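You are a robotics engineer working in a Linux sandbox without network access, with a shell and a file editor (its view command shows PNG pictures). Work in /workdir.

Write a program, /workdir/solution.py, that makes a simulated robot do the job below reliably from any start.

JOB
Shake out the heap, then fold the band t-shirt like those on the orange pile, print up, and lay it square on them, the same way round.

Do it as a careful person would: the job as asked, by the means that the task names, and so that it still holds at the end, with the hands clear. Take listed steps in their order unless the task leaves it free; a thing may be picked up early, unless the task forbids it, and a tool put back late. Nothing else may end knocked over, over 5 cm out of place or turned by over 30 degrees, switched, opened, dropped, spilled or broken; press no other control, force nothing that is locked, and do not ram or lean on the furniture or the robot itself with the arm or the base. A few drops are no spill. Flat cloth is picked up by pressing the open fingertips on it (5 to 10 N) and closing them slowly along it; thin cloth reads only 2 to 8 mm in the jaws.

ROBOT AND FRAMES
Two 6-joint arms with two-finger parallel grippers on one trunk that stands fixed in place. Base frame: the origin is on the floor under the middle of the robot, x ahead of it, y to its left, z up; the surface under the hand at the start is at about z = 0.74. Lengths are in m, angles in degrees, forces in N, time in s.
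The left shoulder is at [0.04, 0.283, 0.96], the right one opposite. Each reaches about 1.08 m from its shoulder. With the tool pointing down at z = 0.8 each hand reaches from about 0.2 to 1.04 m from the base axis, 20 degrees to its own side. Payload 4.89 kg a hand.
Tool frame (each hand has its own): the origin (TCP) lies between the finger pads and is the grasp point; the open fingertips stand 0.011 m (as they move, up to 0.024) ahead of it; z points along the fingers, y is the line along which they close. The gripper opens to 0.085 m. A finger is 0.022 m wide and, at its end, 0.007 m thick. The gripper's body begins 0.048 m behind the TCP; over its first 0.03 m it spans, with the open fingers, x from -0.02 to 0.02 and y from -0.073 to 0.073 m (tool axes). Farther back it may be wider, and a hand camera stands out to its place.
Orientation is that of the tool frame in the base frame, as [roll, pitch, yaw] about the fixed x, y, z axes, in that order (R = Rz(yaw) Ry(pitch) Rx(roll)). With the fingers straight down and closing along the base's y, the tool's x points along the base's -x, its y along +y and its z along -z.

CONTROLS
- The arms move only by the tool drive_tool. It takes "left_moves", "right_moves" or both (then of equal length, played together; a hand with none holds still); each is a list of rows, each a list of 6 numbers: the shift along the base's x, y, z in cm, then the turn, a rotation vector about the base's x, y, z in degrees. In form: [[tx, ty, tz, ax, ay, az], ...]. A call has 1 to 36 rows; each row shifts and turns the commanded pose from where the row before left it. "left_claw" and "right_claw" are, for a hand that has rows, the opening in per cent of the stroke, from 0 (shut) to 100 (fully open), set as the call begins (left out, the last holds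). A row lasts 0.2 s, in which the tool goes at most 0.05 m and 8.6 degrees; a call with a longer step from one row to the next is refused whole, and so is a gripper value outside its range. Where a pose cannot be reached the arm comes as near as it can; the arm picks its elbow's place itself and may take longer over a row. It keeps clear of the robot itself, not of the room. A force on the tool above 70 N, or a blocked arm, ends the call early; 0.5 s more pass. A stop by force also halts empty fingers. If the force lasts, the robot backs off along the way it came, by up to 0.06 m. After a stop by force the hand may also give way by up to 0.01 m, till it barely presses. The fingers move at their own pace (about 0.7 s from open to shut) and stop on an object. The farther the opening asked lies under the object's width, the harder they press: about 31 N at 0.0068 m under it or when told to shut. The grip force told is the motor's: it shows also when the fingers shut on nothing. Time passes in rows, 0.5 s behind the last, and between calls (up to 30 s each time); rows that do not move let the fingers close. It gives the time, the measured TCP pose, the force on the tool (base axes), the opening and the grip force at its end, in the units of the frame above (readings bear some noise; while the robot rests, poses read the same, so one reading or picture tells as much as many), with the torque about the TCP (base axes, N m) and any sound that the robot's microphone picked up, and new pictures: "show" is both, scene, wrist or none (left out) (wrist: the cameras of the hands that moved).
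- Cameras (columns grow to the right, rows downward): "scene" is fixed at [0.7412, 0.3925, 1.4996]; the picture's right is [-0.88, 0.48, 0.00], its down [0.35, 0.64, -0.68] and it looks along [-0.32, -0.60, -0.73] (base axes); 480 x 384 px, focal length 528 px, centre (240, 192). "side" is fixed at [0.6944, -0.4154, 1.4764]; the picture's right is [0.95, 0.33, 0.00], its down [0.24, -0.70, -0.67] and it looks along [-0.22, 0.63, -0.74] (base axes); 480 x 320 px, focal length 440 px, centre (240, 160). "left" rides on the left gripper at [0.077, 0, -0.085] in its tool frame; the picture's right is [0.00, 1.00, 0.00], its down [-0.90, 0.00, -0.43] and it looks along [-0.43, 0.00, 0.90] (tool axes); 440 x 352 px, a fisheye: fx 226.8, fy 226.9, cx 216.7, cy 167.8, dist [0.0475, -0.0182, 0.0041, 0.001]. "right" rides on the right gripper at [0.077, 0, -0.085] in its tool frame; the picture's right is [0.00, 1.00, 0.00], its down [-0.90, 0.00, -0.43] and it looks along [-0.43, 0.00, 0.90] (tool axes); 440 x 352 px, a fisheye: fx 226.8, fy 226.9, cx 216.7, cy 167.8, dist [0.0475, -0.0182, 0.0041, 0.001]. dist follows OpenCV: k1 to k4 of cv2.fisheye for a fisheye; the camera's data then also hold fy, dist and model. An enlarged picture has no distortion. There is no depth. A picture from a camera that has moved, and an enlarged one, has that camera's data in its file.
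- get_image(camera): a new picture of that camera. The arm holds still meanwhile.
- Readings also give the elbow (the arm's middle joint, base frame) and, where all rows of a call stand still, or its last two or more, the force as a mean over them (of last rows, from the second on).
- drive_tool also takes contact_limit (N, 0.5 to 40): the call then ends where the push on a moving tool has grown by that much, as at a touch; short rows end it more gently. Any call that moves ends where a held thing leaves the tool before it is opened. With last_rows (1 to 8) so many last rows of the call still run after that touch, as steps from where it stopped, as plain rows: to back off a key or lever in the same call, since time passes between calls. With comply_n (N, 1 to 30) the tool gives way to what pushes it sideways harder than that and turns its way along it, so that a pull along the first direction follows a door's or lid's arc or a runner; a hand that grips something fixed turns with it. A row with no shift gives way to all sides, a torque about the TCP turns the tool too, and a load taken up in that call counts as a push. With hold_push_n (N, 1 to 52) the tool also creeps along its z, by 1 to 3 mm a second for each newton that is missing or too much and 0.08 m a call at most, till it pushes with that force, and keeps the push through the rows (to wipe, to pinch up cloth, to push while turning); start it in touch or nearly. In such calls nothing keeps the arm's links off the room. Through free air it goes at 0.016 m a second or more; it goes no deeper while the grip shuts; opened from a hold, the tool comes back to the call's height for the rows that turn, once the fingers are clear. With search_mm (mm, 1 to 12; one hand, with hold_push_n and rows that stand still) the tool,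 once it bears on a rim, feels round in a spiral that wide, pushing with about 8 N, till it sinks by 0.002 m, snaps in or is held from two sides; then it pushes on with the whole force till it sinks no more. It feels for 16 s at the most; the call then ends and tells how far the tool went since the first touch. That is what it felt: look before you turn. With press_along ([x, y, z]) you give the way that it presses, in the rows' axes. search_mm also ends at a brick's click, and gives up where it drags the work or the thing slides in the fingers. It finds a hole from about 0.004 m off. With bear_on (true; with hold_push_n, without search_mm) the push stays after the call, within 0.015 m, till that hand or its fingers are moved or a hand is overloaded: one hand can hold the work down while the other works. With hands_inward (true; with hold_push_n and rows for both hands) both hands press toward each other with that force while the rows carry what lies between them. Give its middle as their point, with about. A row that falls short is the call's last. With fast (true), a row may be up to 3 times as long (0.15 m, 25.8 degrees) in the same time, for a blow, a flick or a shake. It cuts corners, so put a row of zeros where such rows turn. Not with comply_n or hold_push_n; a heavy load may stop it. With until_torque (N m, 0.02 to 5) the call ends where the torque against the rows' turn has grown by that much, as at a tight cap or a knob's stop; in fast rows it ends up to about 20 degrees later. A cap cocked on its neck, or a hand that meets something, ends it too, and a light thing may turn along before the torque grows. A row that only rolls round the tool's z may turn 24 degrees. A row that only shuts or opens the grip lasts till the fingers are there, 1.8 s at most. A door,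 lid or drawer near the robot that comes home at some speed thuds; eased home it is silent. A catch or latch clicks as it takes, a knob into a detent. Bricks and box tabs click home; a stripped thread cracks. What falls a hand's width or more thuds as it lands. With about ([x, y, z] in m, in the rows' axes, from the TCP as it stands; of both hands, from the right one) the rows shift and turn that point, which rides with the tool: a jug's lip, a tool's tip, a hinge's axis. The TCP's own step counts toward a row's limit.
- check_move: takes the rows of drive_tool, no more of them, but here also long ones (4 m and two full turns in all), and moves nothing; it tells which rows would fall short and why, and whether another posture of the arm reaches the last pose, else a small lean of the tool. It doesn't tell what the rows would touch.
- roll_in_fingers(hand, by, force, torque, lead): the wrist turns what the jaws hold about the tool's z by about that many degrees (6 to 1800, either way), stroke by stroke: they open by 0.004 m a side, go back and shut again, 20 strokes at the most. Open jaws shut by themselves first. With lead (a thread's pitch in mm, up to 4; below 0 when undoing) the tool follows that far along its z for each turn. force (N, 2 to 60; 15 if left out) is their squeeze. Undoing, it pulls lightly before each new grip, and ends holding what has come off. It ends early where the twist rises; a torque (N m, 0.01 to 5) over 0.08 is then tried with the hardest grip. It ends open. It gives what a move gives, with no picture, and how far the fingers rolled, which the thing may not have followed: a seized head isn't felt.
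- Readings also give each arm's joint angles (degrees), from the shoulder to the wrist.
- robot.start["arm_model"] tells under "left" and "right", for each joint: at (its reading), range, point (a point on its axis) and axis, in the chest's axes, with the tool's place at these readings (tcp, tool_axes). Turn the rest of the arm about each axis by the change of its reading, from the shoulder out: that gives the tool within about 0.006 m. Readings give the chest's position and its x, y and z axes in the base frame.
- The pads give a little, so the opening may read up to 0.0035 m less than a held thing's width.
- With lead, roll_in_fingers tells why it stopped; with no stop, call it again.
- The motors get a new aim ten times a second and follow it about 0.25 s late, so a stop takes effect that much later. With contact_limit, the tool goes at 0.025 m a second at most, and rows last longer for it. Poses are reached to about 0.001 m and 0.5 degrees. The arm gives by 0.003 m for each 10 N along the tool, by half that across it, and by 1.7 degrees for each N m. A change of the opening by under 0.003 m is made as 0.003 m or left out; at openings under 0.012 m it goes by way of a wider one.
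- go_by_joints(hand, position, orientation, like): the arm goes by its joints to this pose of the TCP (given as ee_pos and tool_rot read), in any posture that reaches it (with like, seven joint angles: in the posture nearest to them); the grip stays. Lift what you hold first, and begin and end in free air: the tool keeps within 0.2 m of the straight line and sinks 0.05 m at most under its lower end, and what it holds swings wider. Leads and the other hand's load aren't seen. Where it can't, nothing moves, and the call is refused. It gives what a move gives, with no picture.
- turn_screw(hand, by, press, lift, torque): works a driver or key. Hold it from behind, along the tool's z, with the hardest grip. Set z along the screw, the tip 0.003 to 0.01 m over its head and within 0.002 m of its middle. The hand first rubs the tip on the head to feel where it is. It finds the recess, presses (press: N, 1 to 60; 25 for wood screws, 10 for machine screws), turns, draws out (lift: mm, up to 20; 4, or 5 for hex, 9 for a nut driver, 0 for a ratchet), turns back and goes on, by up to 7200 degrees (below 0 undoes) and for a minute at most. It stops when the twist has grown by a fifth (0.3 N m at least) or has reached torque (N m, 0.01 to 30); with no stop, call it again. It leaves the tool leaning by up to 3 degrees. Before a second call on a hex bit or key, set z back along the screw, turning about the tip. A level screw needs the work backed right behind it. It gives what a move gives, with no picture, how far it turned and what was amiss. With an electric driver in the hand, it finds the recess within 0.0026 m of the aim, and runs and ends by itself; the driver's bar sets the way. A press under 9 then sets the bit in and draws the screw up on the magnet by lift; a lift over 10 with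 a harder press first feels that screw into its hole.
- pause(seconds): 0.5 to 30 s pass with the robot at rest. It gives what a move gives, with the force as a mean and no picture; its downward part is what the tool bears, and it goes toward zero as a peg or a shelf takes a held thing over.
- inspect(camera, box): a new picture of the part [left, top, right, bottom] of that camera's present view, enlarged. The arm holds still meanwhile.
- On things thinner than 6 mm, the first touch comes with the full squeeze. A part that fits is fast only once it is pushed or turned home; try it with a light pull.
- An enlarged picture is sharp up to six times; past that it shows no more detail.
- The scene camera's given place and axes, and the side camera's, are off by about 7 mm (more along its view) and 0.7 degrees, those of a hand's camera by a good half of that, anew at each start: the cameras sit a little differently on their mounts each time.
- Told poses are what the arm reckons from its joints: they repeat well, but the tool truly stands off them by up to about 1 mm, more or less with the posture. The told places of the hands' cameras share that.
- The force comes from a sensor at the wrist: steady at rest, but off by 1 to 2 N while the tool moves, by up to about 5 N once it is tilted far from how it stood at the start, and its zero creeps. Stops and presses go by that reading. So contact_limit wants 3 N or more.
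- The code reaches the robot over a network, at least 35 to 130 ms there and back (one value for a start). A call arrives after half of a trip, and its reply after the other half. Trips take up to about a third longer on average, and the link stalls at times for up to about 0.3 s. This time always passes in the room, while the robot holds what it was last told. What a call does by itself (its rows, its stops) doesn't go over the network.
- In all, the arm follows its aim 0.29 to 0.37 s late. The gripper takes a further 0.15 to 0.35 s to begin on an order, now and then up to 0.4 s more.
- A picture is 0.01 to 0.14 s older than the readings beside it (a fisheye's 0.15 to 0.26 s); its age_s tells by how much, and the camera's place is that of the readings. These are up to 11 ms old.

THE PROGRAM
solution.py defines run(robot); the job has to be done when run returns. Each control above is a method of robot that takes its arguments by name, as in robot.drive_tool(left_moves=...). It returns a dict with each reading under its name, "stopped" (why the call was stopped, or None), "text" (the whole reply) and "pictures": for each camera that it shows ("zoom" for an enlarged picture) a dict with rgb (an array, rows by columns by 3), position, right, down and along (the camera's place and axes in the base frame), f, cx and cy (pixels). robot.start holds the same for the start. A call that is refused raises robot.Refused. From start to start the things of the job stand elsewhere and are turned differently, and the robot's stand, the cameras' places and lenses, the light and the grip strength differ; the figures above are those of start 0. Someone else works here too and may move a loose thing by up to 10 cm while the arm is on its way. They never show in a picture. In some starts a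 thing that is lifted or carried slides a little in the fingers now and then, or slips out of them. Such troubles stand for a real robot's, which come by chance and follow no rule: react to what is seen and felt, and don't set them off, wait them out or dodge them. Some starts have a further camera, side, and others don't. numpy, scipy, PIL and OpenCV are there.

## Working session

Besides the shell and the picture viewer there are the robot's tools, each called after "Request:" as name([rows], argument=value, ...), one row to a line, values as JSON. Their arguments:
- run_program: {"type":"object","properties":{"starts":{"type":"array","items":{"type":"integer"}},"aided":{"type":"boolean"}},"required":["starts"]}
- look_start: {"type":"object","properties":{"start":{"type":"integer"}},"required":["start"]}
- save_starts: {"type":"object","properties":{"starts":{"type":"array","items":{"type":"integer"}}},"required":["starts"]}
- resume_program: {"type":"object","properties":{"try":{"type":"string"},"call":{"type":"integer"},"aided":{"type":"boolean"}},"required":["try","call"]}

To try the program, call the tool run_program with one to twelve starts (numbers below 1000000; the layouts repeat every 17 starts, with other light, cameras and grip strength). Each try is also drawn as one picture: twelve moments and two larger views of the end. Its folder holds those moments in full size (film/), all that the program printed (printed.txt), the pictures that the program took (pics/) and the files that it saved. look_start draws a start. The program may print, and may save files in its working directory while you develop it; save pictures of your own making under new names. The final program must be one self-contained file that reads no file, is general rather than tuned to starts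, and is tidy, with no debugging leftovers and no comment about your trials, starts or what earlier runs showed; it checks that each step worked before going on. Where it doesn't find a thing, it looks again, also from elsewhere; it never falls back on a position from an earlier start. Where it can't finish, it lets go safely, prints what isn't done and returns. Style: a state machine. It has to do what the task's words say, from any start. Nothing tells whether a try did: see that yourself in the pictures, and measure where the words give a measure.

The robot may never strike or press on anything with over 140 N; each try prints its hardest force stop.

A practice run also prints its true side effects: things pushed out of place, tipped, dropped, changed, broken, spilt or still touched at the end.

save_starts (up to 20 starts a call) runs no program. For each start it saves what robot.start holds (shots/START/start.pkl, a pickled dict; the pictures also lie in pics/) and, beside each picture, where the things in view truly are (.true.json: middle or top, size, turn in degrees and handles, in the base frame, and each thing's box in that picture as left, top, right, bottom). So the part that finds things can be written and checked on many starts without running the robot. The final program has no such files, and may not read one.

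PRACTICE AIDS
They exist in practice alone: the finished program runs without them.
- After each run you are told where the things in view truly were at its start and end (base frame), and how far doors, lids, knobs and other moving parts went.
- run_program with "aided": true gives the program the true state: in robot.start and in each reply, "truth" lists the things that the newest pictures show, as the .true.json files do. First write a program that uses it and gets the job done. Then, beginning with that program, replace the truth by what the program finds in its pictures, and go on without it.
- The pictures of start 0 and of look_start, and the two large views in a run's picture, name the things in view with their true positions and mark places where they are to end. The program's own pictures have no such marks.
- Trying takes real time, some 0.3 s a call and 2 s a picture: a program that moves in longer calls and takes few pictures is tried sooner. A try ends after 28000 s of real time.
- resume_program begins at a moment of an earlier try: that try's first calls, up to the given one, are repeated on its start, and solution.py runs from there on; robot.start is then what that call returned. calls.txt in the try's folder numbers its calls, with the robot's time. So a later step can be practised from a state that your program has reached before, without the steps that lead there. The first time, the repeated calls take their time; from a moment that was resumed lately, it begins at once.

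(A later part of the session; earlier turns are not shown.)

```bash
cd /workdir; wc -l src/*.py; cat src/d_job.py
```

```text
   88 src/a_geo.py
  191 src/b_see.py
  264 src/c_arm.py
  666 src/d_job.py
 1209 total
# ---------------------------------------------------------------- the job

MOST_ROUNDS, MOST_TROUBLES = 6, 8
WIDTH, LENGTH = 0.27, 0.355  # of a folded shirt
LABEL_PLACE = np.array([-0.036, 0.])  # from the middle of a folded shirt
TOLERANCE = 0.025
NUDGE, NUDGE_LESS = 0.016, 0.015
TIP_INSET = 0.045
SHOULDER_GRIP = 0.150
FAR_FOLD = 0.41
SLEEVE_ALLOWANCE = 0.012
FAR_GRIP, NEAR_GRIP = (0.022, 0.02, 0.728), (0.024, 0.014, 0.714)  # inset, bite, the collar's way in the fold
ROLL = 0.13
LONGEST_DRAW = 0.33
CLAMP_REACH = 0.88
END_TILT = 22
CLAMP_TILT = 7
DRAG_Z = 0.825
FOLD_GOAL = -0.172  # from the middle of the pile
DRIFT = 2.0  # degrees by which the dragged shirt swings round
LET_HEIGHT = 0.024
GLIDE_Z = TABLE_Z - 0.007  # open fingers are 0.012 shorter than shut ones
TABLE_FRONT = -0.25


def arc(start, end, rise, z_start, z_end):
    """Points of a flattened half circle from one place on the table to another."""
    radius = np.linalg.norm(end - start) / 2
    angles = np.radians([30, 60, 90, 120, 150, 168, 180])
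    shares = (1 - np.cos(angles)) / 2
    return [np.r_[start + s * (end - start), z_start + s * (z_end - z_start) + rise * radius * math.sin(a)]
            for s, a in zip(shares, angles)]


def aside(hand, point, way, z):
    """A pose drawn back from a point and tilted, which keeps a hand clear of the other arm above it."""
    out = unit(point[:2] - BASE[hand][:2])
    return np.r_[point[:2] - way * out, z, heading(out) + 10 * SIDE[hand], 30]


def swung(hand, pose):
    """A place above a pose, with the arm swung away from the other one."""
    out = pose[:2] - BASE[hand][:2]
    radius = np.clip(np.linalg.norm(out), 0.45, 0.78)
    return np.r_[BASE[hand][:2] + radius * toward(heading(out) + 30 * SIDE[hand]), max(pose[2], 1.)]


def gap(pile, points):
    """How far the nearest of some points is from a pile."""
    return np.max(abs(pile.local(points)) - (LENGTH / 2, WIDTH / 2), axis=-1).min()


def beside(pile, hold, room=0., height=0.):
    """The poses of the open hands next to the long sides of a pile, at a place along it."""
    across = WIDTH / 2 + 0.011 + room
    return {hand: pile.pose(hold, across * SIDE[hand], GLIDE_Z + height, 90, -CLAMP_TILT * SIDE[hand]) for hand in HANDS}


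def strain(pile, hold):
    """A measure of how stretched and how near each other the arms are when they hold a pile between them."""
    poses = beside(pile, hold)
    excess = [distance(hand, poses[hand]) - CLAMP_REACH for hand in HANDS] + [2 * (0.06 - clearance(poses))]
    return 300 * np.sum(np.maximum(excess, 0) ** 2)


class Job:
    """Each state is a method that does one step and gives the next state."""

    def __init__(self, robot):
        self.arms = Arms(robot)
        self.table = self.work = self.park = self.pile = self.pack = None
        self.picture = self.view = self.outline = self.shirt = self.grip = None
        self.trail = []  # the moves of the pile that are still to be undone
        self.covered = False  # whether the shirt has been drawn on to the pile
        self.width = WIDTH  # of the folded shirt
        self.hold = 0.  # where along the pile the hands take it between them
        self.rounds = self.nudges = 0

    # -- looking

    def see_shirt(self, picture, near, z=TABLE_Z + 0.005):
        self.picture, self.view = picture, View(picture, near, z=z)
        outlines = self.view.outlines(without=self.pile.corners(0.025))
        if not outlines:
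            raise Trouble('the shirt is not in sight')
        self.outline = max(outlines, key=lambda o: cv2.pointPolygonTest(np.float32(o), tuple(map(float, near)), True))
        self.shirt = centroid(self.outline)

    def see_pack(self, picture):
        self.see_shirt(picture, self.shirt, TABLE_Z + 0.018)
        self.pack = straightened(self.outline, -self.work.left)
        dbg('pack', round(self.pack.angle, 1), round(self.pack.length, 3), round(self.pack.width, 3), round(self.pack.fill, 3), (self.pack.local(self.view.label(self.outline)).mean(0) + (self.pack.length / 2, 0)).round(3))

    def pile_view(self, picture):
        return View(picture, self.pile.origin, 0.4, PILE_Z + (0.018 if self.covered else -0.004))

    def see_pile(self, picture):
        found = find_pile(self.pile_view(picture), self.pile.origin, self.pack and self.pack.corners(0.015))
        dbg('pile', self.pile.origin.round(3), round(self.pile.angle, 1), found and (found.origin.round(3), round(found.angle, 1), round(found.length, 3), round(found.width, 3)))
        self.pile = found or self.pile

    def print_shows(self):
        return len(self.view.label(self.outline)) * CELL ** 2 > 0.0006

    def aim_at_tip(self, tip, inset):
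        inward = unit(self.shirt - tip)
        self.grip = tip + inset * inward, heading(inward)

    def aim_at_shoulder(self, neck):
        reach = edge(neck.local(self.outline), 1, SHOULDER_GRIP, 1)
        self.grip = neck.at(reach - 0.016, SHOULDER_GRIP), wrap(neck.angle + 170)

    def hem_corner(self, neck):
        """Where to pinch the near hem corner, clear of the table's edge."""
        point = neck.world(extreme(neck.local(self.outline), (-1, 1)) + (0.02, -0.016))
        return point - neck.left * max(0., 0.032 - self.table.local(point)[0])

    def rise_to(self, hand, goal):
        pose = self.arms.pose[hand]
        return [np.r_[pose[:2], max(pose[2], 0.9)], goal]

    def look(self, point, height):
        """Look at the shirt with the right hand and at the pile with the left one."""
        pictures = self.arms.move(0.55, rest=1, claw=100, look=True,
                                  left=self.rise_to('left', look_pose('left', self.pile.origin, 1.17, self.work.angle)),
                                  right=self.rise_to('right', look_pose('right', point, height, self.work.angle)))
        self.see_pile(pictures['left'])
        self.see_shirt(pictures['right'], point)

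    def look_at_pile(self, point=None):
        """Put the right hand away, and give the left one's picture from above the pile or another point."""
        arms, pose = self.arms, self.arms.pose['right']
        if np.linalg.norm(pose[:3] - self.park[:3]) > 0.05:
            arms.move(0.6, right=[np.r_[pose[:2] + 0.2 * unit(self.park[:2] - pose[:2]), max(pose[2], 0.95)], self.park])
        yaw = self.pile.angle + 90 if self.pile.ahead @ self.work.left < -0.6 else self.work.angle
        goal = look_pose('left', self.pile.origin if point is None else point, 1.2, yaw)
        return arms.move(0.55, rest=1, claw=100, look=True, left=self.rise_to('left', goal))['left']

    def see_result(self, picture):
        """By how much the shirt on the pile stands over its edges or its print is out of place, in metres."""
        pile = self.pile
        self.view = view = self.pile_view(picture)
        self.outline = min(view.outlines(), key=lambda o: np.linalg.norm(centroid(o) - pile.origin), default=None)
        label = [] if self.outline is None else view.label(self.outline)
        if len(label) * CELL ** 2 < 0.005:
            return math.inf
        over = np.max(abs(pile.local(self.outline)) - (LENGTH / 2, WIDTH / 2), axis=0)
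        shift = abs(pile.local(label.mean(axis=0)) - LABEL_PLACE)
        dbg('laid', 'over', over.round(3), 'label', (pile.local(label.mean(axis=0)) - LABEL_PLACE).round(3), round(wrap(Box(label, pile.ahead).angle - pile.angle), 1), zoom='left')
        return max(*over, *shift)

    # -- handling the cloth

    def tauten(self, frame, most):
        """Part the hands till the cloth pulls. Gives their places across the frame for a light tension."""
        arms = self.arms
        more = (most - arms.span()) / 2
        if more > 0:
            arms.move(contact_limit=3.5,
                      **{hand: [arms.pose[hand][:2] + SIDE[hand] * more * frame.left] for hand in HANDS})
        return [frame.local(arms.pose[hand][:2])[1] - 0.007 * SIDE[hand] for hand in HANDS]

    def pinch_end(self, points, angle, skew, far='left', near='right'):
        """Pinch the corners of the cloth's end that faces `angle`, the far hand reaching past the near one."""
        poses = {far: pinch_pose(far, points[far], angle - 90, 0, TABLE_Z + 0.001),
                 near: pinch_pose(near, points[near], angle - 90 - skew * SIDE[near], 30, TABLE_Z + 0.001)}
        self.arms.move(0.45, claw=PINCH_CLAW, **{far: [poses[far] + 0.2 * RAISE], near: [aside(near, poses[near], 0.17, 0.88)]})
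        self.arms.pinch(poses, self.view, self.shirt)
        return poses

    def withdraw(self, direction, far='left', near='right'):
        """Loosen the fingers and stroke outward over the edge that they held, which flattens the pinched tuck."""
        arms = self.arms
        hands = list(arms.holding)
        arms.release(*hands, claw=30)
        stroke = [np.r_[along * direction, rise] for along, rise in ((0.024, 0), (0.045, 0.004), (0.05, 0.025))]
        arms.move(0.12, **{hand: [arms.pose[hand][:3] + step for step in stroke] for hand in hands})
        away = {far: arms.pose[far] + 0.1 * RAISE, near: aside(near, arms.pose[near], 0.2, 0.87)[:3]}
        arms.move(0.5, **{hand: [away[hand]] for hand in hands})

    def put_down(self, hand):
        """Lift the cloth that a hand holds, and lower it in a heap on to the work place."""
        arms = self.arms
        place = next(p for p in (self.work.at(0.17, left) for left in np.arange(-0.1, 1, 0.02)) if distance('left', p) < 0.9)
        arms.move(0.4, rest=2, **{hand: [np.r_[arms.pose[hand][:2], max(arms.pose[hand][2], 1.1)],
                                         np.r_[place, 1.3], np.r_[place, 0.84]]})
        arms.release(hand)
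        self.covered = False

    # -- moving the pile

    def push_pile(self, goal, angle):
        """Slide the pile to a place with the open left hand, whose fingertips keep it turned to `angle`."""
        arms, pile = self.arms, self.pile
        way = unit(goal - pile.origin)
        quarter = round(wrap(heading(way) - pile.angle) / 90)
        normal = toward(pile.angle + 90 * quarter)
        behind = ((WIDTH if quarter % 2 else LENGTH) / 2 + 0.011) / (way @ normal) * way
        yaw, tilt = angle + 90 * quarter, CLAMP_TILT
        if normal @ (pile.origin - BASE['left'][:2]) < 0:
            yaw, tilt = yaw + 180, -tilt
        slip = 0.25 * left_of(normal) * (left_of(normal) @ (goal - pile.origin))
        start, end = pile.origin - behind - 0.045 * normal, goal - behind + slip
        arms.move(0.55, claw=100, left=[np.r_[start, 0.9, wrap(yaw), tilt]])
        arms.move(left=[np.r_[start, 0.76], np.r_[start + 0.01 * normal, GLIDE_Z]])
        arms.move(0.1, left=[np.r_[point, GLIDE_Z] for point in (
            pile.origin - behind, end - 0.008 * way, end, end, end - 0.025 * normal)])
        pile.place(goal, angle)
        arms.move(0.5, left=[np.r_[end - 0.05 * normal, 0.92]])

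    def ways_in(self):
        """For each hand, a path from afar to the side of the pile. The right one passes low under the left arm."""
        high, near, low = (beside(self.pile, self.hold, *place) for place in ((0.04, 0.09), (0.04, 0.02), (0.03, 0)))
        return {'left': [np.r_[swung('left', high['left']), high['left'][3:]], high['left'], low['left']],
                'right': [aside('right', near['right'], 0.2, 0.88), aside('right', near['right'], 0.08, 0.81),
                          near['right'], low['right']]}

    def swing_pile(self, goal, angle):
        """Slide and turn the pile on the table between both hands."""
        arms, pile = self.arms, self.pile
        ways = self.ways_in()
        arms.move(0.5, claw=100, **{hand: way[:1] for hand, way in ways.items()})
        for hand in HANDS[::-1]:
            arms.move(**{hand: ways[hand][1:]})
        arms.move(0.1, **{hand: [pose] for hand, pose in beside(pile, self.hold, 0.008).items()})
        turn = wrap(angle - pile.angle)
        arms.squeeze_and_carry(pile.origin, goal - pile.origin, turn)
        pile.place(goal, pile.angle + turn)
        for hand, way in self.ways_in().items():
            arms.move(**{hand: way[::-1]})

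    def move_pile(self, means, goal, angle):
        self.trail.append((means, self.pile.origin, self.pile.angle))
        means(goal, angle)

    def return_pile(self):
        """Take the pile back along the way that it came, and put it right where it stood."""
        if not self.trail:
            return
        _, home, angle = self.trail[0]
        while self.trail:
            self.see_pile(self.look_at_pile())
            means, goal, turned = self.trail[-1]
            means(goal, turned)
            self.trail.pop()
        for tries_left in (2, 1, 0):
            self.picture = self.look_at_pile()
            self.see_pile(self.picture)
            if np.linalg.norm(self.pile.origin - home) < (0.03 if tries_left else 0.04):
                return
            if tries_left:
                self.push_pile(home, angle)
        raise Trouble('the pile is not back in its place')

    # -- states

    def survey(self):
        """Find the heap, the pile and the table."""
        for left, right in (((0.55, 0.5), (0.66, -0.15)), ((0.75, 0.25), (0.55, -0.5)), ((0.45, 0.75), (0.75, 0.1))):
            places = {'left': np.array(left), 'right': np.array(right)}
            pictures = self.arms.move(0.55, rest=1, claw=100, look=True,
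                                      **{hand: [look_pose(hand, places[hand], 1.3, 0)] for hand in HANDS})
            for hand, place in places.items():
                self.pile = self.pile or find_pile(View(pictures[hand], place, 0.7, PILE_Z - 0.004), place)
            if self.pile is None:
                continue
            with contextlib.suppress(Trouble):
                self.see_shirt(pictures['right'], places['right'])
                self.work = Frame(self.shirt, self.pile.angle)
                self.look(self.shirt, 1.3)
                self.table = table = find_table(self.view, self.outline, self.pile)
            if self.table:
                # The shirt is folded askew, the more so the farther off or turned away the table stands.
                skew = np.clip(60 * (table.origin @ table.ahead) - 29, 4, 10) - 0.47 * min(table.angle, 0)
                self.work = Frame(table.at(-0.0057 * min(skew, 10), 0.003 * max(skew - 11, -1)), table.angle + skew)
                self.park = np.r_[BASE['right'][:2] + 0.44 * toward(0.8 * table.angle - 27), 1.12, table.angle, 0]
                return self.choose_tip
        print('Not done: the heap, the pile or the table was not found.')
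        return None

    def assess(self):
        """Look at the shirt, and go on with the step that it is ready for."""
        self.pack = None
        self.look(self.shirt, 1.33)
        slack = 1 if self.rounds < MOST_ROUNDS else 2
        print_up = self.print_shows()
        box = Box(self.outline, -self.work.left if print_up else self.work.left)
< truncated lines 294-399 >
...s print down."""
        if self.rounds >= MOST_ROUNDS:
            return self.give_up
        self.rounds += 1
        neck = fit_shape(self.view, self.outline, WHOLE_SIDE)[0]
        self.aim_at_shoulder(neck)
        self.arms.pinch({'right': pinch_pose('right', self.hem_corner(neck), neck.angle)}, self.view, self.shirt)
        return self.shake

    def shake(self):
        """Hold the shirt by a shoulder and the hem, shake it and lay it print down with that side folded in."""
        arms, work = self.arms, self.work
        arms.pinch({'left': pinch_pose('left', *self.grip)}, self.view, self.shirt)
        half = min(arms.span(), 0.57) / 2
        high = {'left': 1.29, 'right': 1.37}
        arms.move(0.4, **{hand: [np.r_[arms.pose[hand][:2], 0.96],
                                 work.pose(0.05, SIDE[hand] * half, high[hand], -90 * SIDE[hand])] for hand in HANDS})
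        along = dict(zip(HANDS, self.tauten(work, 0.65)))

        def path(hand, *places):
            return [np.r_[work.at(ahead, along[hand]), z] for ahead, z in places]

        # The right hand draws back only as far as keeps the cloth off its own arm.
        short = max(0, work.local(BASE['right'][:2])[0] + 0.45)
        shakes = {hand: path(hand, *((ahead, high[hand]) for ahead in (0.15, 0, 0.15, 0, -0.19))) for hand in HANDS}
        shakes['right'][-1][:2] += short * work.ahead + short ** 2 * work.left
        arms.move(0.65, rest=2, **shakes)
        far = FAR_FOLD
        hem = path('right', (short - 0.16, 1.33 - 0.5 * short), (far - 0.01, 0.86), (far + 0.045, 0.81), (far + 0.01, 0.825),
                   (far - 0.05, 0.80), (far - 0.08, 0.757))
        hem[0][:2] += short ** 2 * work.left
        arms.move(0.3, left=path('left', (-0.16, 1.25), (far - 0.04, 0.80), (far, 0.76), (far, 0.752)), right=hem)
        arms.release(*HANDS)
        self.shirt = work.at(0.15, 0.03)
        return self.assess

    def fold_side(self):
        """Fold the near side over, by the cuff and the hem corner."""
        arms, work = self.arms, self.work
        neck = fit_shape(self.view, self.outline, UPPER_SIDE + [(-0.45, 0.25)])[0]
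        shape = neck.local(self.outline)
        far = edge_line(shape, np.linspace(-0.08, -0.6, 14), -1)
        dbg('far', far(-0.08).round(3), far(-0.6).round(3))
        grips = {'left': extreme(shape, (0.1, 1)) - (0.008, 0.016), 'right': neck.local(self.hem_corner(neck))}
        width = {'left': WIDTH + SLEEVE_ALLOWANCE - 0.002, 'right': WIDTH - 0.008}
        yaws = {'left': neck.angle - 180, 'right': neck.angle}
        arms.pinch({hand: pinch_pose(hand, neck.world(grips[hand]), yaws[hand]) for hand in HANDS}, self.view, self.shirt)
        pull = max(0.02, work.local(neck.at(-0.6, far(-0.6) + WIDTH))[0] - 0.048)
        paths = {}
        for hand, (along, across) in grips.items():
            start = neck.at(along, across + pull)
            end = neck.at(along, 2 * (far(along) + width[hand]) - across + pull)
            paths[hand] = [np.r_[neck.at(along, across + 0.01), 0.755], np.r_[start, 0.76],
                           *arc(start, end, 0.8, 0.76, 0.758)]
        arms.move(0.3, **paths)
        arms.release(*HANDS)
        self.shirt = neck.at(-0.34, pull)
        return self.assess

    def fold_length(self):
        """Roll the collar half over the hem half, so that the print comes on top and the sleeves stay inside."""
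        arms = self.arms
        self.see_shirt(self.picture, self.shirt, TABLE_Z + 0.01)
        box = straightened(self.outline, self.work.left)
        strip = Frame(box.at(box.length / 2, 0), box.angle)
        shape = strip.local(self.outline)
        dbg('widths', [(edge(shape, 0, s, 1) - edge(shape, 0, s, -1)).round(3).item() for s in (-0.06, -0.1, -0.2, -0.3, -0.4, -0.5, -0.6)])
        steps = np.arange(0.02, 0.45, 0.01)
        for far, near in (HANDS, HANDS[::-1]):
            starts, ends = {}, {}
            for hand, side, (inset, bite, way) in ((far, -1, FAR_GRIP), (near, 1, NEAR_GRIP)):
                across = edge(shape, 0, -0.07, side) - inset * side
                along = edge(shape, 1, across, 1) - bite
                starts[hand] = strip.at(along, across)
                ends[hand] = strip.at(-way - along, across + 0.003 * side)
            # The strip is first drawn along itself, so far that the left hand can finish the fold.
            lefts = ends['left'] + steps[:, None] * strip.ahead
            shift = min(steps[(distance('left', lefts) < 1.005) & (distance('right', lefts) > 0.42)], default=steps[-1])
            if shift < LONGEST_DRAW:
                break
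        dbg('shift', far, round(shift, 3), 'strip', strip.origin.round(3), round(strip.angle, 1), 'right', distance('right', starts['right'] + shift * strip.ahead).round(3))
        poses = self.pinch_end(starts, strip.angle, 30, far, near)
        angles = {'left': (poses['left'][3] - 18, max(poses['left'][4], END_TILT)),
                  'right': poses['right'][3:] if near == 'right' else (strip.angle - 90, 0)}
        paths = {}
        for hand in HANDS:
            start, end = Frame(starts[hand], strip.angle), Frame(ends[hand] + shift * strip.ahead, strip.angle)
            paths[hand] = [np.r_[start.origin, 0.76], np.r_[start.at(0.3 * shift, 0), TABLE_Z + 0.096],
                           np.r_[start.at(shift, 0), TABLE_Z + 0.12], np.r_[start.at(shift - 0.12, 0), TABLE_Z + ROLL],
                           np.r_[end.at(0.2, 0), TABLE_Z + ROLL, angles[hand]], np.r_[end.at(0.04, 0), TABLE_Z + 0.055],
                           np.r_[end.origin, TABLE_Z + LET_HEIGHT]]
        arms.move(**paths)
        self.withdraw(-strip.ahead, far, near)
        self.shirt = strip.at(shift - 1.5 * LENGTH, 0)
        return self.assess

    def fetch_pile(self):
        """Bring the pile in line with the folded shirt, with its collar end next to the fold."""
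        self.see_pile(self.look_at_pile())
        pile, pack = self.pile, self.pack
        rim = np.vstack([np.linspace(a, b, 20) for a, b in zip(pack.corners(), np.roll(pack.corners(), 1, axis=0))])

        def overhangs(place):
            return self.table.local(place.origin)[0] < TABLE_FRONT + 0.11

        def push_cost(shift, hold):
            """Of pushing the pile to where both hands can take it between them."""
            moved = Frame(pile.world(shift), pile.angle)
            if np.any(shift) and (gap(moved, rim) < 0.07 or overhangs(moved)):
                return math.inf
            return strain(moved, hold) + 0.03 * np.any(shift) + np.linalg.norm(shift) + 2 * abs(shift).min()

        def place_cost(place, hold):
            reach = distance('right', place.at(0.01 - LENGTH / 2, -0.11))
            if reach > 1.04 or overhangs(place):
                return math.inf
            return strain(place, hold) + 100 * max(0, reach - 0.98) ** 2 + 0.01 * abs(wrap(place.angle - pack.angle))

        places = []
        for slant in range(0, 33, 2):
            ends = [Frame(pack.at(-pack.length / 2, 0) - travel * toward(pack.angle + slant), pack.angle + 0.82 * slant)
                    for travel in np.arange(0.38, 0.6, 0.005)]
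            middles = [Frame(end.at(LENGTH / 2, 0), end.angle) for end in ends]
            places.append(next(m for m in middles if np.linalg.norm(rim - m.origin, axis=1).min() > 0.24))
        shifts = [size * toward(slant - 90) for size in np.arange(0, 0.4, 0.02) for slant in (0, -12, 12, -24, 24)]
        plans = []
        for hold in (0, -0.04, -0.08):
            shift = min(shifts, key=lambda s: push_cost(s, hold))
            place = min(places, key=lambda p: place_cost(p, hold))
            plans.append((push_cost(shift, hold) + place_cost(place, hold) - 3 * hold, hold, shift, place))
        cost, self.hold, shift, place = min(plans)
        if cost > 3:
            raise Trouble('there is no place where both hands reach over the pile')
        dbg('fetch', 'shift', shift.round(2), 'hold', self.hold, round(cost, 2), 'place', place.origin.round(3), round(place.angle, 1), 'pack', round(pack.angle, 1), 'strain', round(strain(place, self.hold), 2), 'reach', distance('right', place.at(0.01 - LENGTH / 2, -0.11)).round(3))
        if np.any(shift):
            self.move_pile(self.push_pile, pile.world(shift), pile.angle)
            self.see_pile(self.look_at_pile())
        self.move_pile(self.swing_pile, place.origin, place.angle)
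        return self.carry

    def carry(self):
        """Draw the folded shirt by its fold over the pile."""
        arms, planned = self.arms, self.pile
        picture = self.look_at_pile((planned.origin + self.pack.origin) / 2)
        self.see_pile(picture)
        self.see_pack(picture)
        dbg('carry', zoom='left')
        pile, pack = self.pile, self.pack
        if np.linalg.norm(pile.origin - planned.origin) > 0.06 or pile.ahead @ planned.ahead < 0.95:
            raise Trouble('the pile did not come to the shirt')
        shape = pack.local(self.outline)
        grips = {}
        for hand in HANDS:
            across = edge(shape, 0, 0.05 - pack.length / 2, SIDE[hand]) - 0.03 * SIDE[hand]
            grips[hand] = edge(shape, 1, across, -1) + 0.014, across
        poses = self.pinch_end({hand: pack.world(grips[hand]) for hand in HANDS}, pack.angle + 180, 45)
        crease = edge_line(shape[:, ::-1], np.linspace(-0.1, 0.1, 11), -1)
        turn = wrap(pile.angle - pack.angle) + 0.5 * math.degrees(crease[1])
        turn += DRIFT - np.clip(turn / 4, -2, 2)
        fold = np.array([crease(0), 0])
        dbg('crease', round(math.degrees(crease[1]), 1), 'turn', round(turn, 1))
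        start, goal = pack.world(fold), pile.at(FOLD_GOAL, 0)
        paths = {hand: [] for hand in HANDS}
        stretching = {'left': (0, -poses['left'][4]), 'right': (15, 6)}  # changes of yaw and tilt on the way
        for share, turned, z in ((0, 0, 0.765), (0.06, 0.1, DRAG_Z - 0.015), (0.15, 0.28, DRAG_Z), (0.4, 0.6, DRAG_Z),
                                 (0.85, 0.95, DRAG_Z), (1, 1, PILE_Z + LET_HEIGHT)):
            bar = Frame(start + share * (goal - start), pack.angle + turned * turn)
            for hand in HANDS:
                angles = poses[hand][3:] + (turned * turn, 0) + share ** 2 * np.array(stretching[hand])
                paths[hand].append(np.r_[bar.world(grips[hand] - fold), z, angles])
        self.covered, self.pack, self.nudges = True, None, 0
        self.width = edge(shape, 0, 0.08, 1) - edge(shape, 0, 0.08, -1)
        arms.move(0.15, **paths)
        self.withdraw(-pile.ahead)
        return self.check

    def check(self):
        """See that the shirt lies square on the pile, while it can still be put right or done over."""
        error = self.see_result(self.look_at_pile())
        dbg('skew', error < math.inf and round(self.skew(), 3), round(self.width, 3))
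        if error < 0.06 and abs(self.skew()) > NUDGE and self.nudges < 2:
            return self.square_up
        if (error > TOLERANCE + 0.005 or REJECT('laid')) and self.rounds < MOST_ROUNDS:
            raise Trouble('the shirt does not lie square on the pile')
        return self.finish

    def skew(self):
        """How far to the pile's left the shirt lies near its collar end."""
        shape = self.pile.local(self.outline)
        sides = {side: side * np.mean([edge(shape, 0, along, side) for along in (0.06, 0.08, 0.1)]) for side in (1, -1)}
        dbg('sides', round(sides[1], 3), round(sides[-1], 3))
        side = max(sides, key=sides.get)
        return side * max(0., sides[side] - self.width / 2)

    def square_up(self):
        """Draw the shirt's collar end sideways, by the edge that lies too far in."""
        arms, pile, skew = self.arms, self.pile, self.skew()
        self.nudges += 1
        outward = -np.sign(skew) * pile.left
        point = pile.at(0.07, skew) + (self.width / 2 - 0.016) * outward
        arms.pinch({'left': pinch_pose('left', point, pile.angle, z=PILE_Z + 0.003)}, self.view, pile.origin)
        arms.move(0.08, left=[np.r_[point + way * outward, PILE_Z + LET_HEIGHT] for way in (0, abs(skew) - NUDGE_LESS)])
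        self.withdraw(outward)
        return self.check

    def finish(self):
        """Put the pile back in its place, and look at the result."""
        self.return_pile()
        if self.see_result(self.picture) > TOLERANCE + 0.005:
            print('Not done: the folded shirt does not lie square on the pile.')
        else:
            print('Done: the shirt lies folded on the pile.')
        return None

    def free_hands(self):
        """Set down what the hands hold, and draw them up and apart."""
        arms = self.arms
        arms.take_stock()
        carrier = next((hand for hand in HANDS if hand in arms.holding and (self.covered or arms.pose[hand][2] > 0.9)), None)
        empty = [hand for hand in HANDS if hand != carrier]
        if any(hand in arms.holding or arms.last[hand + '_opening'] < 0.03 for hand in empty):
            arms.release(*empty)
        for hand in empty:
            with contextlib.suppress(Trouble):
                arms.move(**{hand: [arms.pose[hand] + 0.08 * RAISE * (arms.pose[hand][2] < 1), swung(hand, arms.pose[hand])]})
        if carrier:
            self.put_down(carrier)

    def take_off(self):
        """Take the shirt off the pile, by a part that lies on the table or else by its middle."""
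        picture = self.look_at_pile()
        try:
            self.see_shirt(picture, self.pile.origin)
            point, z = self.view.grid.reshape(-1, 2)[np.argmax(self.view.depth(self.outline))], TABLE_Z
        except Trouble:
            self.view, point, z = self.pile_view(picture), self.pile.at(0.1, 0), PILE_Z
        pose = pinch_pose('left', point, heading(point - BASE['left'][:2]), z=z)
        self.arms.pinch({'left': pose}, self.view, self.pile.origin)
        self.put_down('left')

    def recover(self):
        """Clear the pile and put it back, and go on from how the shirt lies then."""
        self.free_hands()
        if self.covered:
            self.take_off()
        self.return_pile()
        self.shirt = self.work.at(0.2, 0.)
        return self.assess

    def give_up(self):
        for step in (self.free_hands, lambda: self.arms.release(*HANDS), self.return_pile, self.free_hands):
            with contextlib.suppress(Trouble):
                step()
        print('Not done: the shirt is not folded and laid on the pile.')
        return None


def run(robot):
    job = Job(robot)
    state, troubles = job.survey, 0
    while state:
        try:
            state = state()
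        except Trouble as trouble:
            print(f'{state.__name__}: {trouble}')
            dbg('TROUBLE', state.__name__, trouble)
            troubles += 1
            if troubles > MOST_TROUBLES or not job.table:
                state = job.give_up
            elif state == job.finish:
                with contextlib.suppress(Trouble):
                    job.free_hands()
            else:
                state = job.recover
```

```bash
cd /workdir; cat src/c_arm.py; cat dev/build.sh dev/hook.py dev/var.py dev/ms.sh
```

```text
# ---------------------------------------------------------------- arms
# A pose is [x, y, z, yaw, tilt] of the shut fingertips. At yaw 0 the fingers close along the base's y;
# tilt tips them forward. Near the ends of its reach a hand also leans away from or toward its arm's base.

UP = np.array([0., 0., 1.])
RAISE = np.array([0., 0., 1., 0., 0.])
STILL = [0.] * 6
TIP = 0.0232
SIDE = {'left': 1, 'right': -1}
BASE = {hand: np.array([0.06, 0.42 * side, 0.96]) for hand, side in SIDE.items()}
LONGEST, NEAREST = 0.798, 0.31
PINCH_CLAW = 55
SQUEEZE = 15


def turning(axis, degrees):
    return cv2.Rodrigues(np.asarray(axis, float) * math.radians(degrees))[0]


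def tool_axes(hand, pose, lean=0.):
    out = unit(pose[:2] - BASE[hand][:2])
    return (turning([out[1], -out[0], 0], lean) @ turning(UP, pose[3]) @ turning([0, -1, 0], pose[4])
            @ np.diag([-1., 1., -1.]))


def tool_point(pose, axes):
    return pose[:3] - TIP * axes[:, 2] + UP * (0.011 * abs(axes[2, 0]) + 0.025 * abs(axes[2, 1]))


def joints(hand, pose, axes):
    """The end of the forearm and the wrist, from the arm's base, and the axis of shoulder and elbow."""
    wrist = tool_point(pose, axes) - 0.242 * axes[:, 2] - BASE[hand]
    plane = heading(wrist) + SIDE[hand] * math.degrees(math.asin(min(1., 0.134 / math.hypot(*wrist[:2]))))
    normal = SIDE[hand] * np.r_[toward(plane - 90), 0]
    return wrist - 0.134 * normal - 0.1 * SIDE[hand] * unit(np.cross(normal, axes[:, 2])), wrist, normal


def extension(hand, pose, lean=0.):
    """How far the arm has to stretch, and how far its wrist is from the axis of its base."""
    forearm_end, wrist, _ = joints(hand, pose, tool_axes(hand, pose, lean))
    return np.linalg.norm(forearm_end), math.hypot(*wrist[:2])


def arm_body(hand, pose):
    """Balls (x, y, z, radius) that cover an arm."""
    axes = tool_axes(hand, pose, lean_for(hand, pose))
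    tool = tool_point(pose, axes) - BASE[hand]
    forearm_end, wrist, normal = joints(hand, pose, axes)
    along, stretch = unit(forearm_end), min(np.linalg.norm(forearm_end), 0.816)
    foot = (0.425 ** 2 - 0.392 ** 2 + stretch ** 2) / (2 * stretch)
    elbow = foot * along + math.sqrt(0.425 ** 2 - foot ** 2) * unit(UP - along[2] * along)
    links = [(0.138 * normal, elbow + 0.138 * normal, 0.06), (elbow, forearm_end, 0.055),
             (forearm_end - 0.04 * normal, forearm_end + 0.134 * normal, 0.045),
             (1.5 * (forearm_end + 0.134 * normal) - 0.5 * wrist, wrist, 0.045),
             (wrist - 0.05 * axes[:, 2], tool - 0.08 * axes[:, 2], 0.048),
             (tool + axes @ [0.09, 0, -0.11], tool + axes @ [-0.04, 0, -0.13], 0.03),
             (tool - 0.06 * axes[:, 2], tool, 0.025), (-0.16 * UP, 0 * UP, 0.075)]
    return np.vstack([np.linspace(np.r_[a + BASE[hand], r], np.r_[b + BASE[hand], r], 9) for a, b, r in links])


def clearance(poses):
    """The room between the two arms."""
    left, right = (arm_body(hand, poses[hand]) for hand in HANDS)
    return np.min(np.linalg.norm(left[:, None, :3] - right[:, :3], axis=2) - left[:, None, 3] - right[:, 3])


def distance(hand, point):
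    return np.linalg.norm(point[..., :2] - BASE[hand][:2], axis=-1)


def lean_for(hand, pose):
    """The least lean with which a pose lies within the arm's reach."""
    stretch, radius = extension(hand, pose)
    if radius < NEAREST:
        return next((a for a in range(-2, -50, -2) if extension(hand, pose, a)[1] >= NEAREST), -50)
    best = (stretch, 0)
    for lean in range(3, 112, 3):
        if best[0] < LONGEST:
            break
        best = min(best, (extension(hand, pose, lean)[0], lean))
    return best[1]


def pinch_pose(hand, point, yaw, tilt=0., z=TABLE_Z):
    """A pose within reach, near the asked one, in which both fingertips meet the table together."""
    off = wrap(yaw - heading(point - BASE[hand][:2]))
    forward = 1 if abs(off) < 90 else -1
    spare = abs(off) if forward > 0 else 180 - abs(off)
    choices = []
    for swing in range(0, 91, 10):
        for extra in range(-35, 36, 5):
            pose = np.r_[point, z, yaw - np.sign(off) * forward * min(swing, spare), tilt + extra]
            stretch, radius = extension(hand, pose)
            if stretch < LONGEST and radius >= NEAREST and abs(pose[4]) <= 36:
                choices.append((swing + abs(extra), pose))
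        if choices and min(cost for cost, _ in choices) <= swing + 10:
            break
    if not choices:
        raise Trouble('the cloth is out of reach')
    return min(choices, key=lambda choice: choice[0])[1]


def look_pose(hand, point, z, yaw):
    """A pose at height z whose camera has the point in the middle of its clear view."""
    pose = np.r_[point, z, yaw, 0.]
    for _ in range(8):
        axes = tool_axes(hand, pose, lean_for(hand, pose))
        camera = tool_point(pose, axes) + axes @ [0.077, 0, -0.085]
        ray = axes @ [-0.165, 0, 0.986]
        seen = camera + ray * (TABLE_Z - camera[2]) / min(ray[2], -0.5)
        pose[:2] += 0.4 * (point - seen[:2])
    return pose


class Arms:
    """Moves the hands along paths of poses and keeps track of what they hold."""

    def __init__(self, robot):
        self.robot = robot
        self.last = robot.start
        self.holding = set()
        self.point, self.axes, self.pose, self.lean = {}, {}, {}, {}
        for hand in HANDS:
            self.pose[hand] = np.zeros(5)
            self.read(hand)
            self.pose[hand][3] = heading(self.axes[hand][:, 1]) - 90
            self.lean[hand] = 0

    def read(self, hand):
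        self.point[hand] = np.array(self.last[hand + '_ee_pos'], float)
        self.axes[hand] = Rotation.from_euler('xyz', self.last[hand + '_tool_rot'], degrees=True).as_matrix()
        self.pose[hand][:3] += self.point[hand] - tool_point(self.pose[hand], self.axes[hand])

    def rows(self, paths, speed):
        """Rows that lead the hands through their poses together. A pose may leave out its last numbers."""
        scale = 3 if speed > 0.245 else 1
        rows = {hand: [] for hand in paths}
        for index in range(max(map(len, paths.values()))):
            goals, leans, count = {}, {}, 1
            for hand, path in paths.items():
                goal = self.pose[hand].copy()
                if index < len(path):
                    goal[:len(path[index])] = path[index]
                goals[hand], leans[hand] = goal, lean_for(hand, goal)
                change = np.r_[goal - self.pose[hand], leans[hand] - self.lean[hand]]
                count = max(count, math.ceil(np.linalg.norm(change[:3]) / (0.2 * speed) - 1e-6),
                            math.ceil(np.linalg.norm(change[3:]) / (8.2 * scale)))
            for share in np.arange(1, count + 1) / count:
                steps = {}
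                for hand in paths:
                    pose = self.pose[hand] + share * (goals[hand] - self.pose[hand])
                    lean = self.lean[hand] + share * (leans[hand] - self.lean[hand])
                    needed = lean_for(hand, pose)
                    if needed:
                        lean = max(lean, needed) if needed > 0 else min(lean, needed)
                    axes = tool_axes(hand, pose, lean)
                    point = tool_point(pose, axes)
                    turn = Rotation.from_matrix(axes @ self.axes[hand].T).as_rotvec(degrees=True)
                    steps[hand] = np.r_[100 * (point - self.point[hand]), turn]
                    self.point[hand], self.axes[hand] = point, axes
                size = max(max(np.linalg.norm(s[:3]) / 4.99, np.linalg.norm(s[3:]) / 8.55) for s in steps.values())
                parts = max(1, math.ceil(size / scale))
                for hand in paths:
                    rows[hand] += [np.round(steps[hand] / parts, 4).tolist()] * parts
            self.pose.update(goals)
            self.lean.update(leans)
        return rows

    def drive(self, rows, claw=None, **options):
        if claw is not None:
            options.update({hand + '_claw': claw for hand in rows if hand not in self.holding})
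        try:
            self.last = self.robot.drive_tool(**{hand + '_moves': rows[hand] for hand in rows}, **options)
        except self.robot.Refused as refusal:
            raise Trouble('the controller refused a move') from refusal
        return self.last

    def take_stock(self):
        """Read anew where the hands are and which of them still hold the cloth."""
        self.claws(HANDS, None)
        for hand in HANDS:
            self.read(hand)
        self.holding = set(filter(self.gripped, self.holding))

    def move(self, speed=0.24, rest=0, claw=None, look=False, press=False, contact_limit=None, **paths):
        """Go along the paths; `claw` is for the empty hands. Gives the moved hands' pictures if asked."""
        rows = {hand: moves + [STILL] * rest for hand, moves in self.rows(paths, speed).items()}
        goals = {hand: [self.pose[hand].copy()] for hand in paths}
        options = {'contact_limit': contact_limit} if contact_limit else {'fast': speed > 0.245}
        count = max(map(len, rows.values()))
        for first in range(0, count, 36):
            show = 'wrist' if look and first + 36 >= count else 'none'
            reply = self.drive({hand: rows[hand][first:first + 36] for hand in rows}, claw, show=show, **options)
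            if reply['stopped']:
                break
        miss = max(np.linalg.norm(self.point[hand] - reply[hand + '_ee_pos']) for hand in paths)
        if reply['stopped'] or miss > (0.02 if press else 0.003):
            for hand in paths:
                self.read(hand)
        self.check_hold()
        if contact_limit or not (reply['stopped'] or miss > 0.02):
            return reply.get('pictures')
        if speed > 0.245 and not self.holding & set(paths):
            return self.move(0.2, 1, claw, look, **goals)
        raise Trouble('a move ended early')

    def squeeze_and_carry(self, middle, shift, turn):
        """Press both hands on what lies between them, and shift it and turn it about its middle."""
        count = math.ceil(max(np.linalg.norm(shift) / 0.02, abs(turn) / 5, 1))
        rows = [STILL] * 6 + [np.r_[100 * shift / count, 0, 0, 0, turn / count].tolist()] * count + [STILL]
        self.drive({hand: rows for hand in HANDS}, hold_push_n=SQUEEZE, hands_inward=True,
                   about=np.r_[middle - self.point['right'][:2], 0].tolist())
        for hand in HANDS:
            self.pose[hand][3] += turn
            self.read(hand)

    def gripped(self, hand):
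        return self.last[hand + '_opening'] >= 0.0006

    def check_hold(self):
        lost = {hand for hand in self.holding if not self.gripped(hand)}
        self.holding -= lost
        if lost:
            raise Trouble('the cloth is not in the fingers')

    def claws(self, hands, claw):
        self.drive({hand: [STILL] for hand in hands}, claw)

    def release(self, *hands, claw=PINCH_CLAW):
        self.holding -= set(hands)
        self.claws(hands, claw)

    def pinch(self, poses, view, middle):
        """Pinch up the cloth at the poses, provided that it still lies as in the view.

        A weak grip is renewed, and a hand that comes up empty tries again a little nearer to the cloth's middle.
        """
        pictures = self.move(0.55, claw=PINCH_CLAW, look=True,
                             **{hand: [pose + 0.07 * RAISE] for hand, pose in poses.items()})
        if min(changed(view, View(pictures[hand], pose, 0.07), pose[:2]) for hand, pose in poses.items()) > 0.25:
            raise Moved('the cloth was moved')
        for hand in poses:
            self.read(hand)
        empty = dict(poses)
        for _ in range(3):
            self.move(press=True, **{hand: [pose + h * RAISE for h in (0.02, 0.005, 0)] for hand, pose in empty.items()})
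            self.claws(empty, 0)
            weak = [hand for hand in empty if self.gripped(hand) and self.last[hand + '_finger_force'] < 8]
            if weak:
                self.move(press=True, **{hand: [empty[hand] + 0.003 * RAISE] for hand in weak})
                self.claws(weak, 17)
                self.claws(weak, 0)
            self.holding |= {hand for hand in empty if self.gripped(hand)}
            empty = {hand: pose for hand, pose in empty.items() if hand not in self.holding}
            if not empty:
                return
            self.move(rest=2, claw=PINCH_CLAW, **{hand: [pose + 0.03 * RAISE] for hand, pose in empty.items()})
            empty = {hand: pose + np.r_[0.008 * unit(middle - pose[:2]), -0.001, 0, 0] for hand, pose in empty.items()}
        raise Trouble('the cloth could not be pinched up')

    def span(self):
        return np.linalg.norm(self.pose['left'][:3] - self.pose['right'][:3])


cd /workdir; cat src/a_geo.py src/b_see.py src/c_arm.py src/d_job.py dev/hook.py dev/var.py > solution.py


# ---- development hooks
import time
LOG=open('log.txt','w'); DEV={}
LAY={0:0.2172,1:-0.0494,2:0.1049,3:0.1436,4:0.1371,5:0.0835,6:0.1151,7:0.3316,8:0.3356,9:0.1293,10:0.4488,11:0.1902,12:0.4494,13:0.2977,14:0.1028,15:0.2201,16:0.1841}
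def log(*a): print(*a,file=LOG,flush=True)
def dbg(*a,zoom=None,say=False,scene=False):
    log('   *',*a)
    if say: print(*a)
    if scene: DEV['robot'].get_image(camera='scene')
    if zoom: DEV['robot'].inspect(camera=zoom,box=[70,0,370,220])
class Spy:
    def __init__(s,r): s.r=r; s.start=r.start; s.Refused=r.Refused; s.n=0; s.clock=r.start['clock']
    def __getattr__(s,name):
        def call(**kw):
            import sys
            t=time.time(); r=getattr(s.r,name)(**kw); s.n+=1; f=sys._getframe(1); tags=[]
            while f and f.f_code.co_name not in ('run','_run'):
                if f.f_code.co_name not in ('drive','move'): tags.append(f.f_code.co_name)
                f=f.f_back
            o=f"[{s.n}] {'/'.join(tags[::-1])}"
            if name=='drive_tool':
                o+=f" n{len(kw.get('left_moves') or kw.get('right_moves'))} clk {r['clock']} (+{r['clock']-s.clock:.1f}) real {time.time()-t:.0f}"; s.clock=r['clock']
                if r['stopped']: o+=' STOP '+r['stopped'][:120]
                for h in HANDS:
                    if h+'_moves' in kw: o+=f" | {h[0]} {r[h+'_ee_pos']} F{r[h+'_ft_force']} op {r[h+'_opening']} ff {r[h+'_finger_force']}"+(f" J{r[h+'_joint angles']}" if r['stopped'] and h+'_joint angles' in r else '')
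            else: o+=' '+name
            if name in ('drive_tool','check_move'): o+=' '+' '.join(l for l in r['text'].split('\n') if not l.startswith(('clock','left_','right_','chest','stopped')) and 'joints allow' not in l)
            for x in r.get('truth',[]) if r.get('pictures') else []:
                if 'pile' in x['name'] or 'folded' in x['name']: o+='\n      P '+str({a:b for a,b in x.items() if a not in ('box',)})
                if x['name']=='band t-shirt': o+='\n      T '+str({a:b for a,b in x.items() if a not in ('name','box')})
            log(o); return r
        return call
REJ=[]
def REJECT(k):
    if k in REJ: REJ.remove(k); log('   * REJECT',k); return True
    return False
_changed=changed
def changed(*a):
    v=_changed(*a); log('   * changed',round(float(v),3)); return v
_drive=Arms.drive
def drive(s,rows,claw=None,**o):
    import sys
    if sys._getframe(2).f_code.co_name in('fold_length','carry') and len(s.holding)==2 and not o.get('fast'):
        try:
            r=s.robot.check_move(**{h+'_moves':rows[h] for h in rows})
        except Exception as e: log('check_move',e)
    return _drive(s,rows,claw,**o)
Arms.drive=drive
_run=run
def run(robot):
    y=robot.start['left_ee_pos'][1]; k=min(LAY,key=lambda k:abs(LAY[k]-y))
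    globals().update(VAR.get(k,{})); log('layout',k,VAR.get(k)); DEV['robot']=Spy(robot)
    _run(DEV['robot'])
VAR={k:{'MOST_ROUNDS':2} for k in range(17)}
VAR[2]={'MOST_ROUNDS':3,'REJ':['flip']}
cd /workdir/dev; python mock2.py "$@" 2>&1 | python -c "
import sys,re
for l in sys.stdin:
    m=re.search(r'GAP (-?[\d.]+)',l)
    if 'clock' in l or 'place' in l or 'lane' in l or 'spread' in l or 'shift' in l or 'Error' in l or 'line' in l or 'TROUBLE' in l or 'LOW' in l or 'FAR' in l or (m and float(m[1])<0.038): print(l.rstrip()[:150])
"
```

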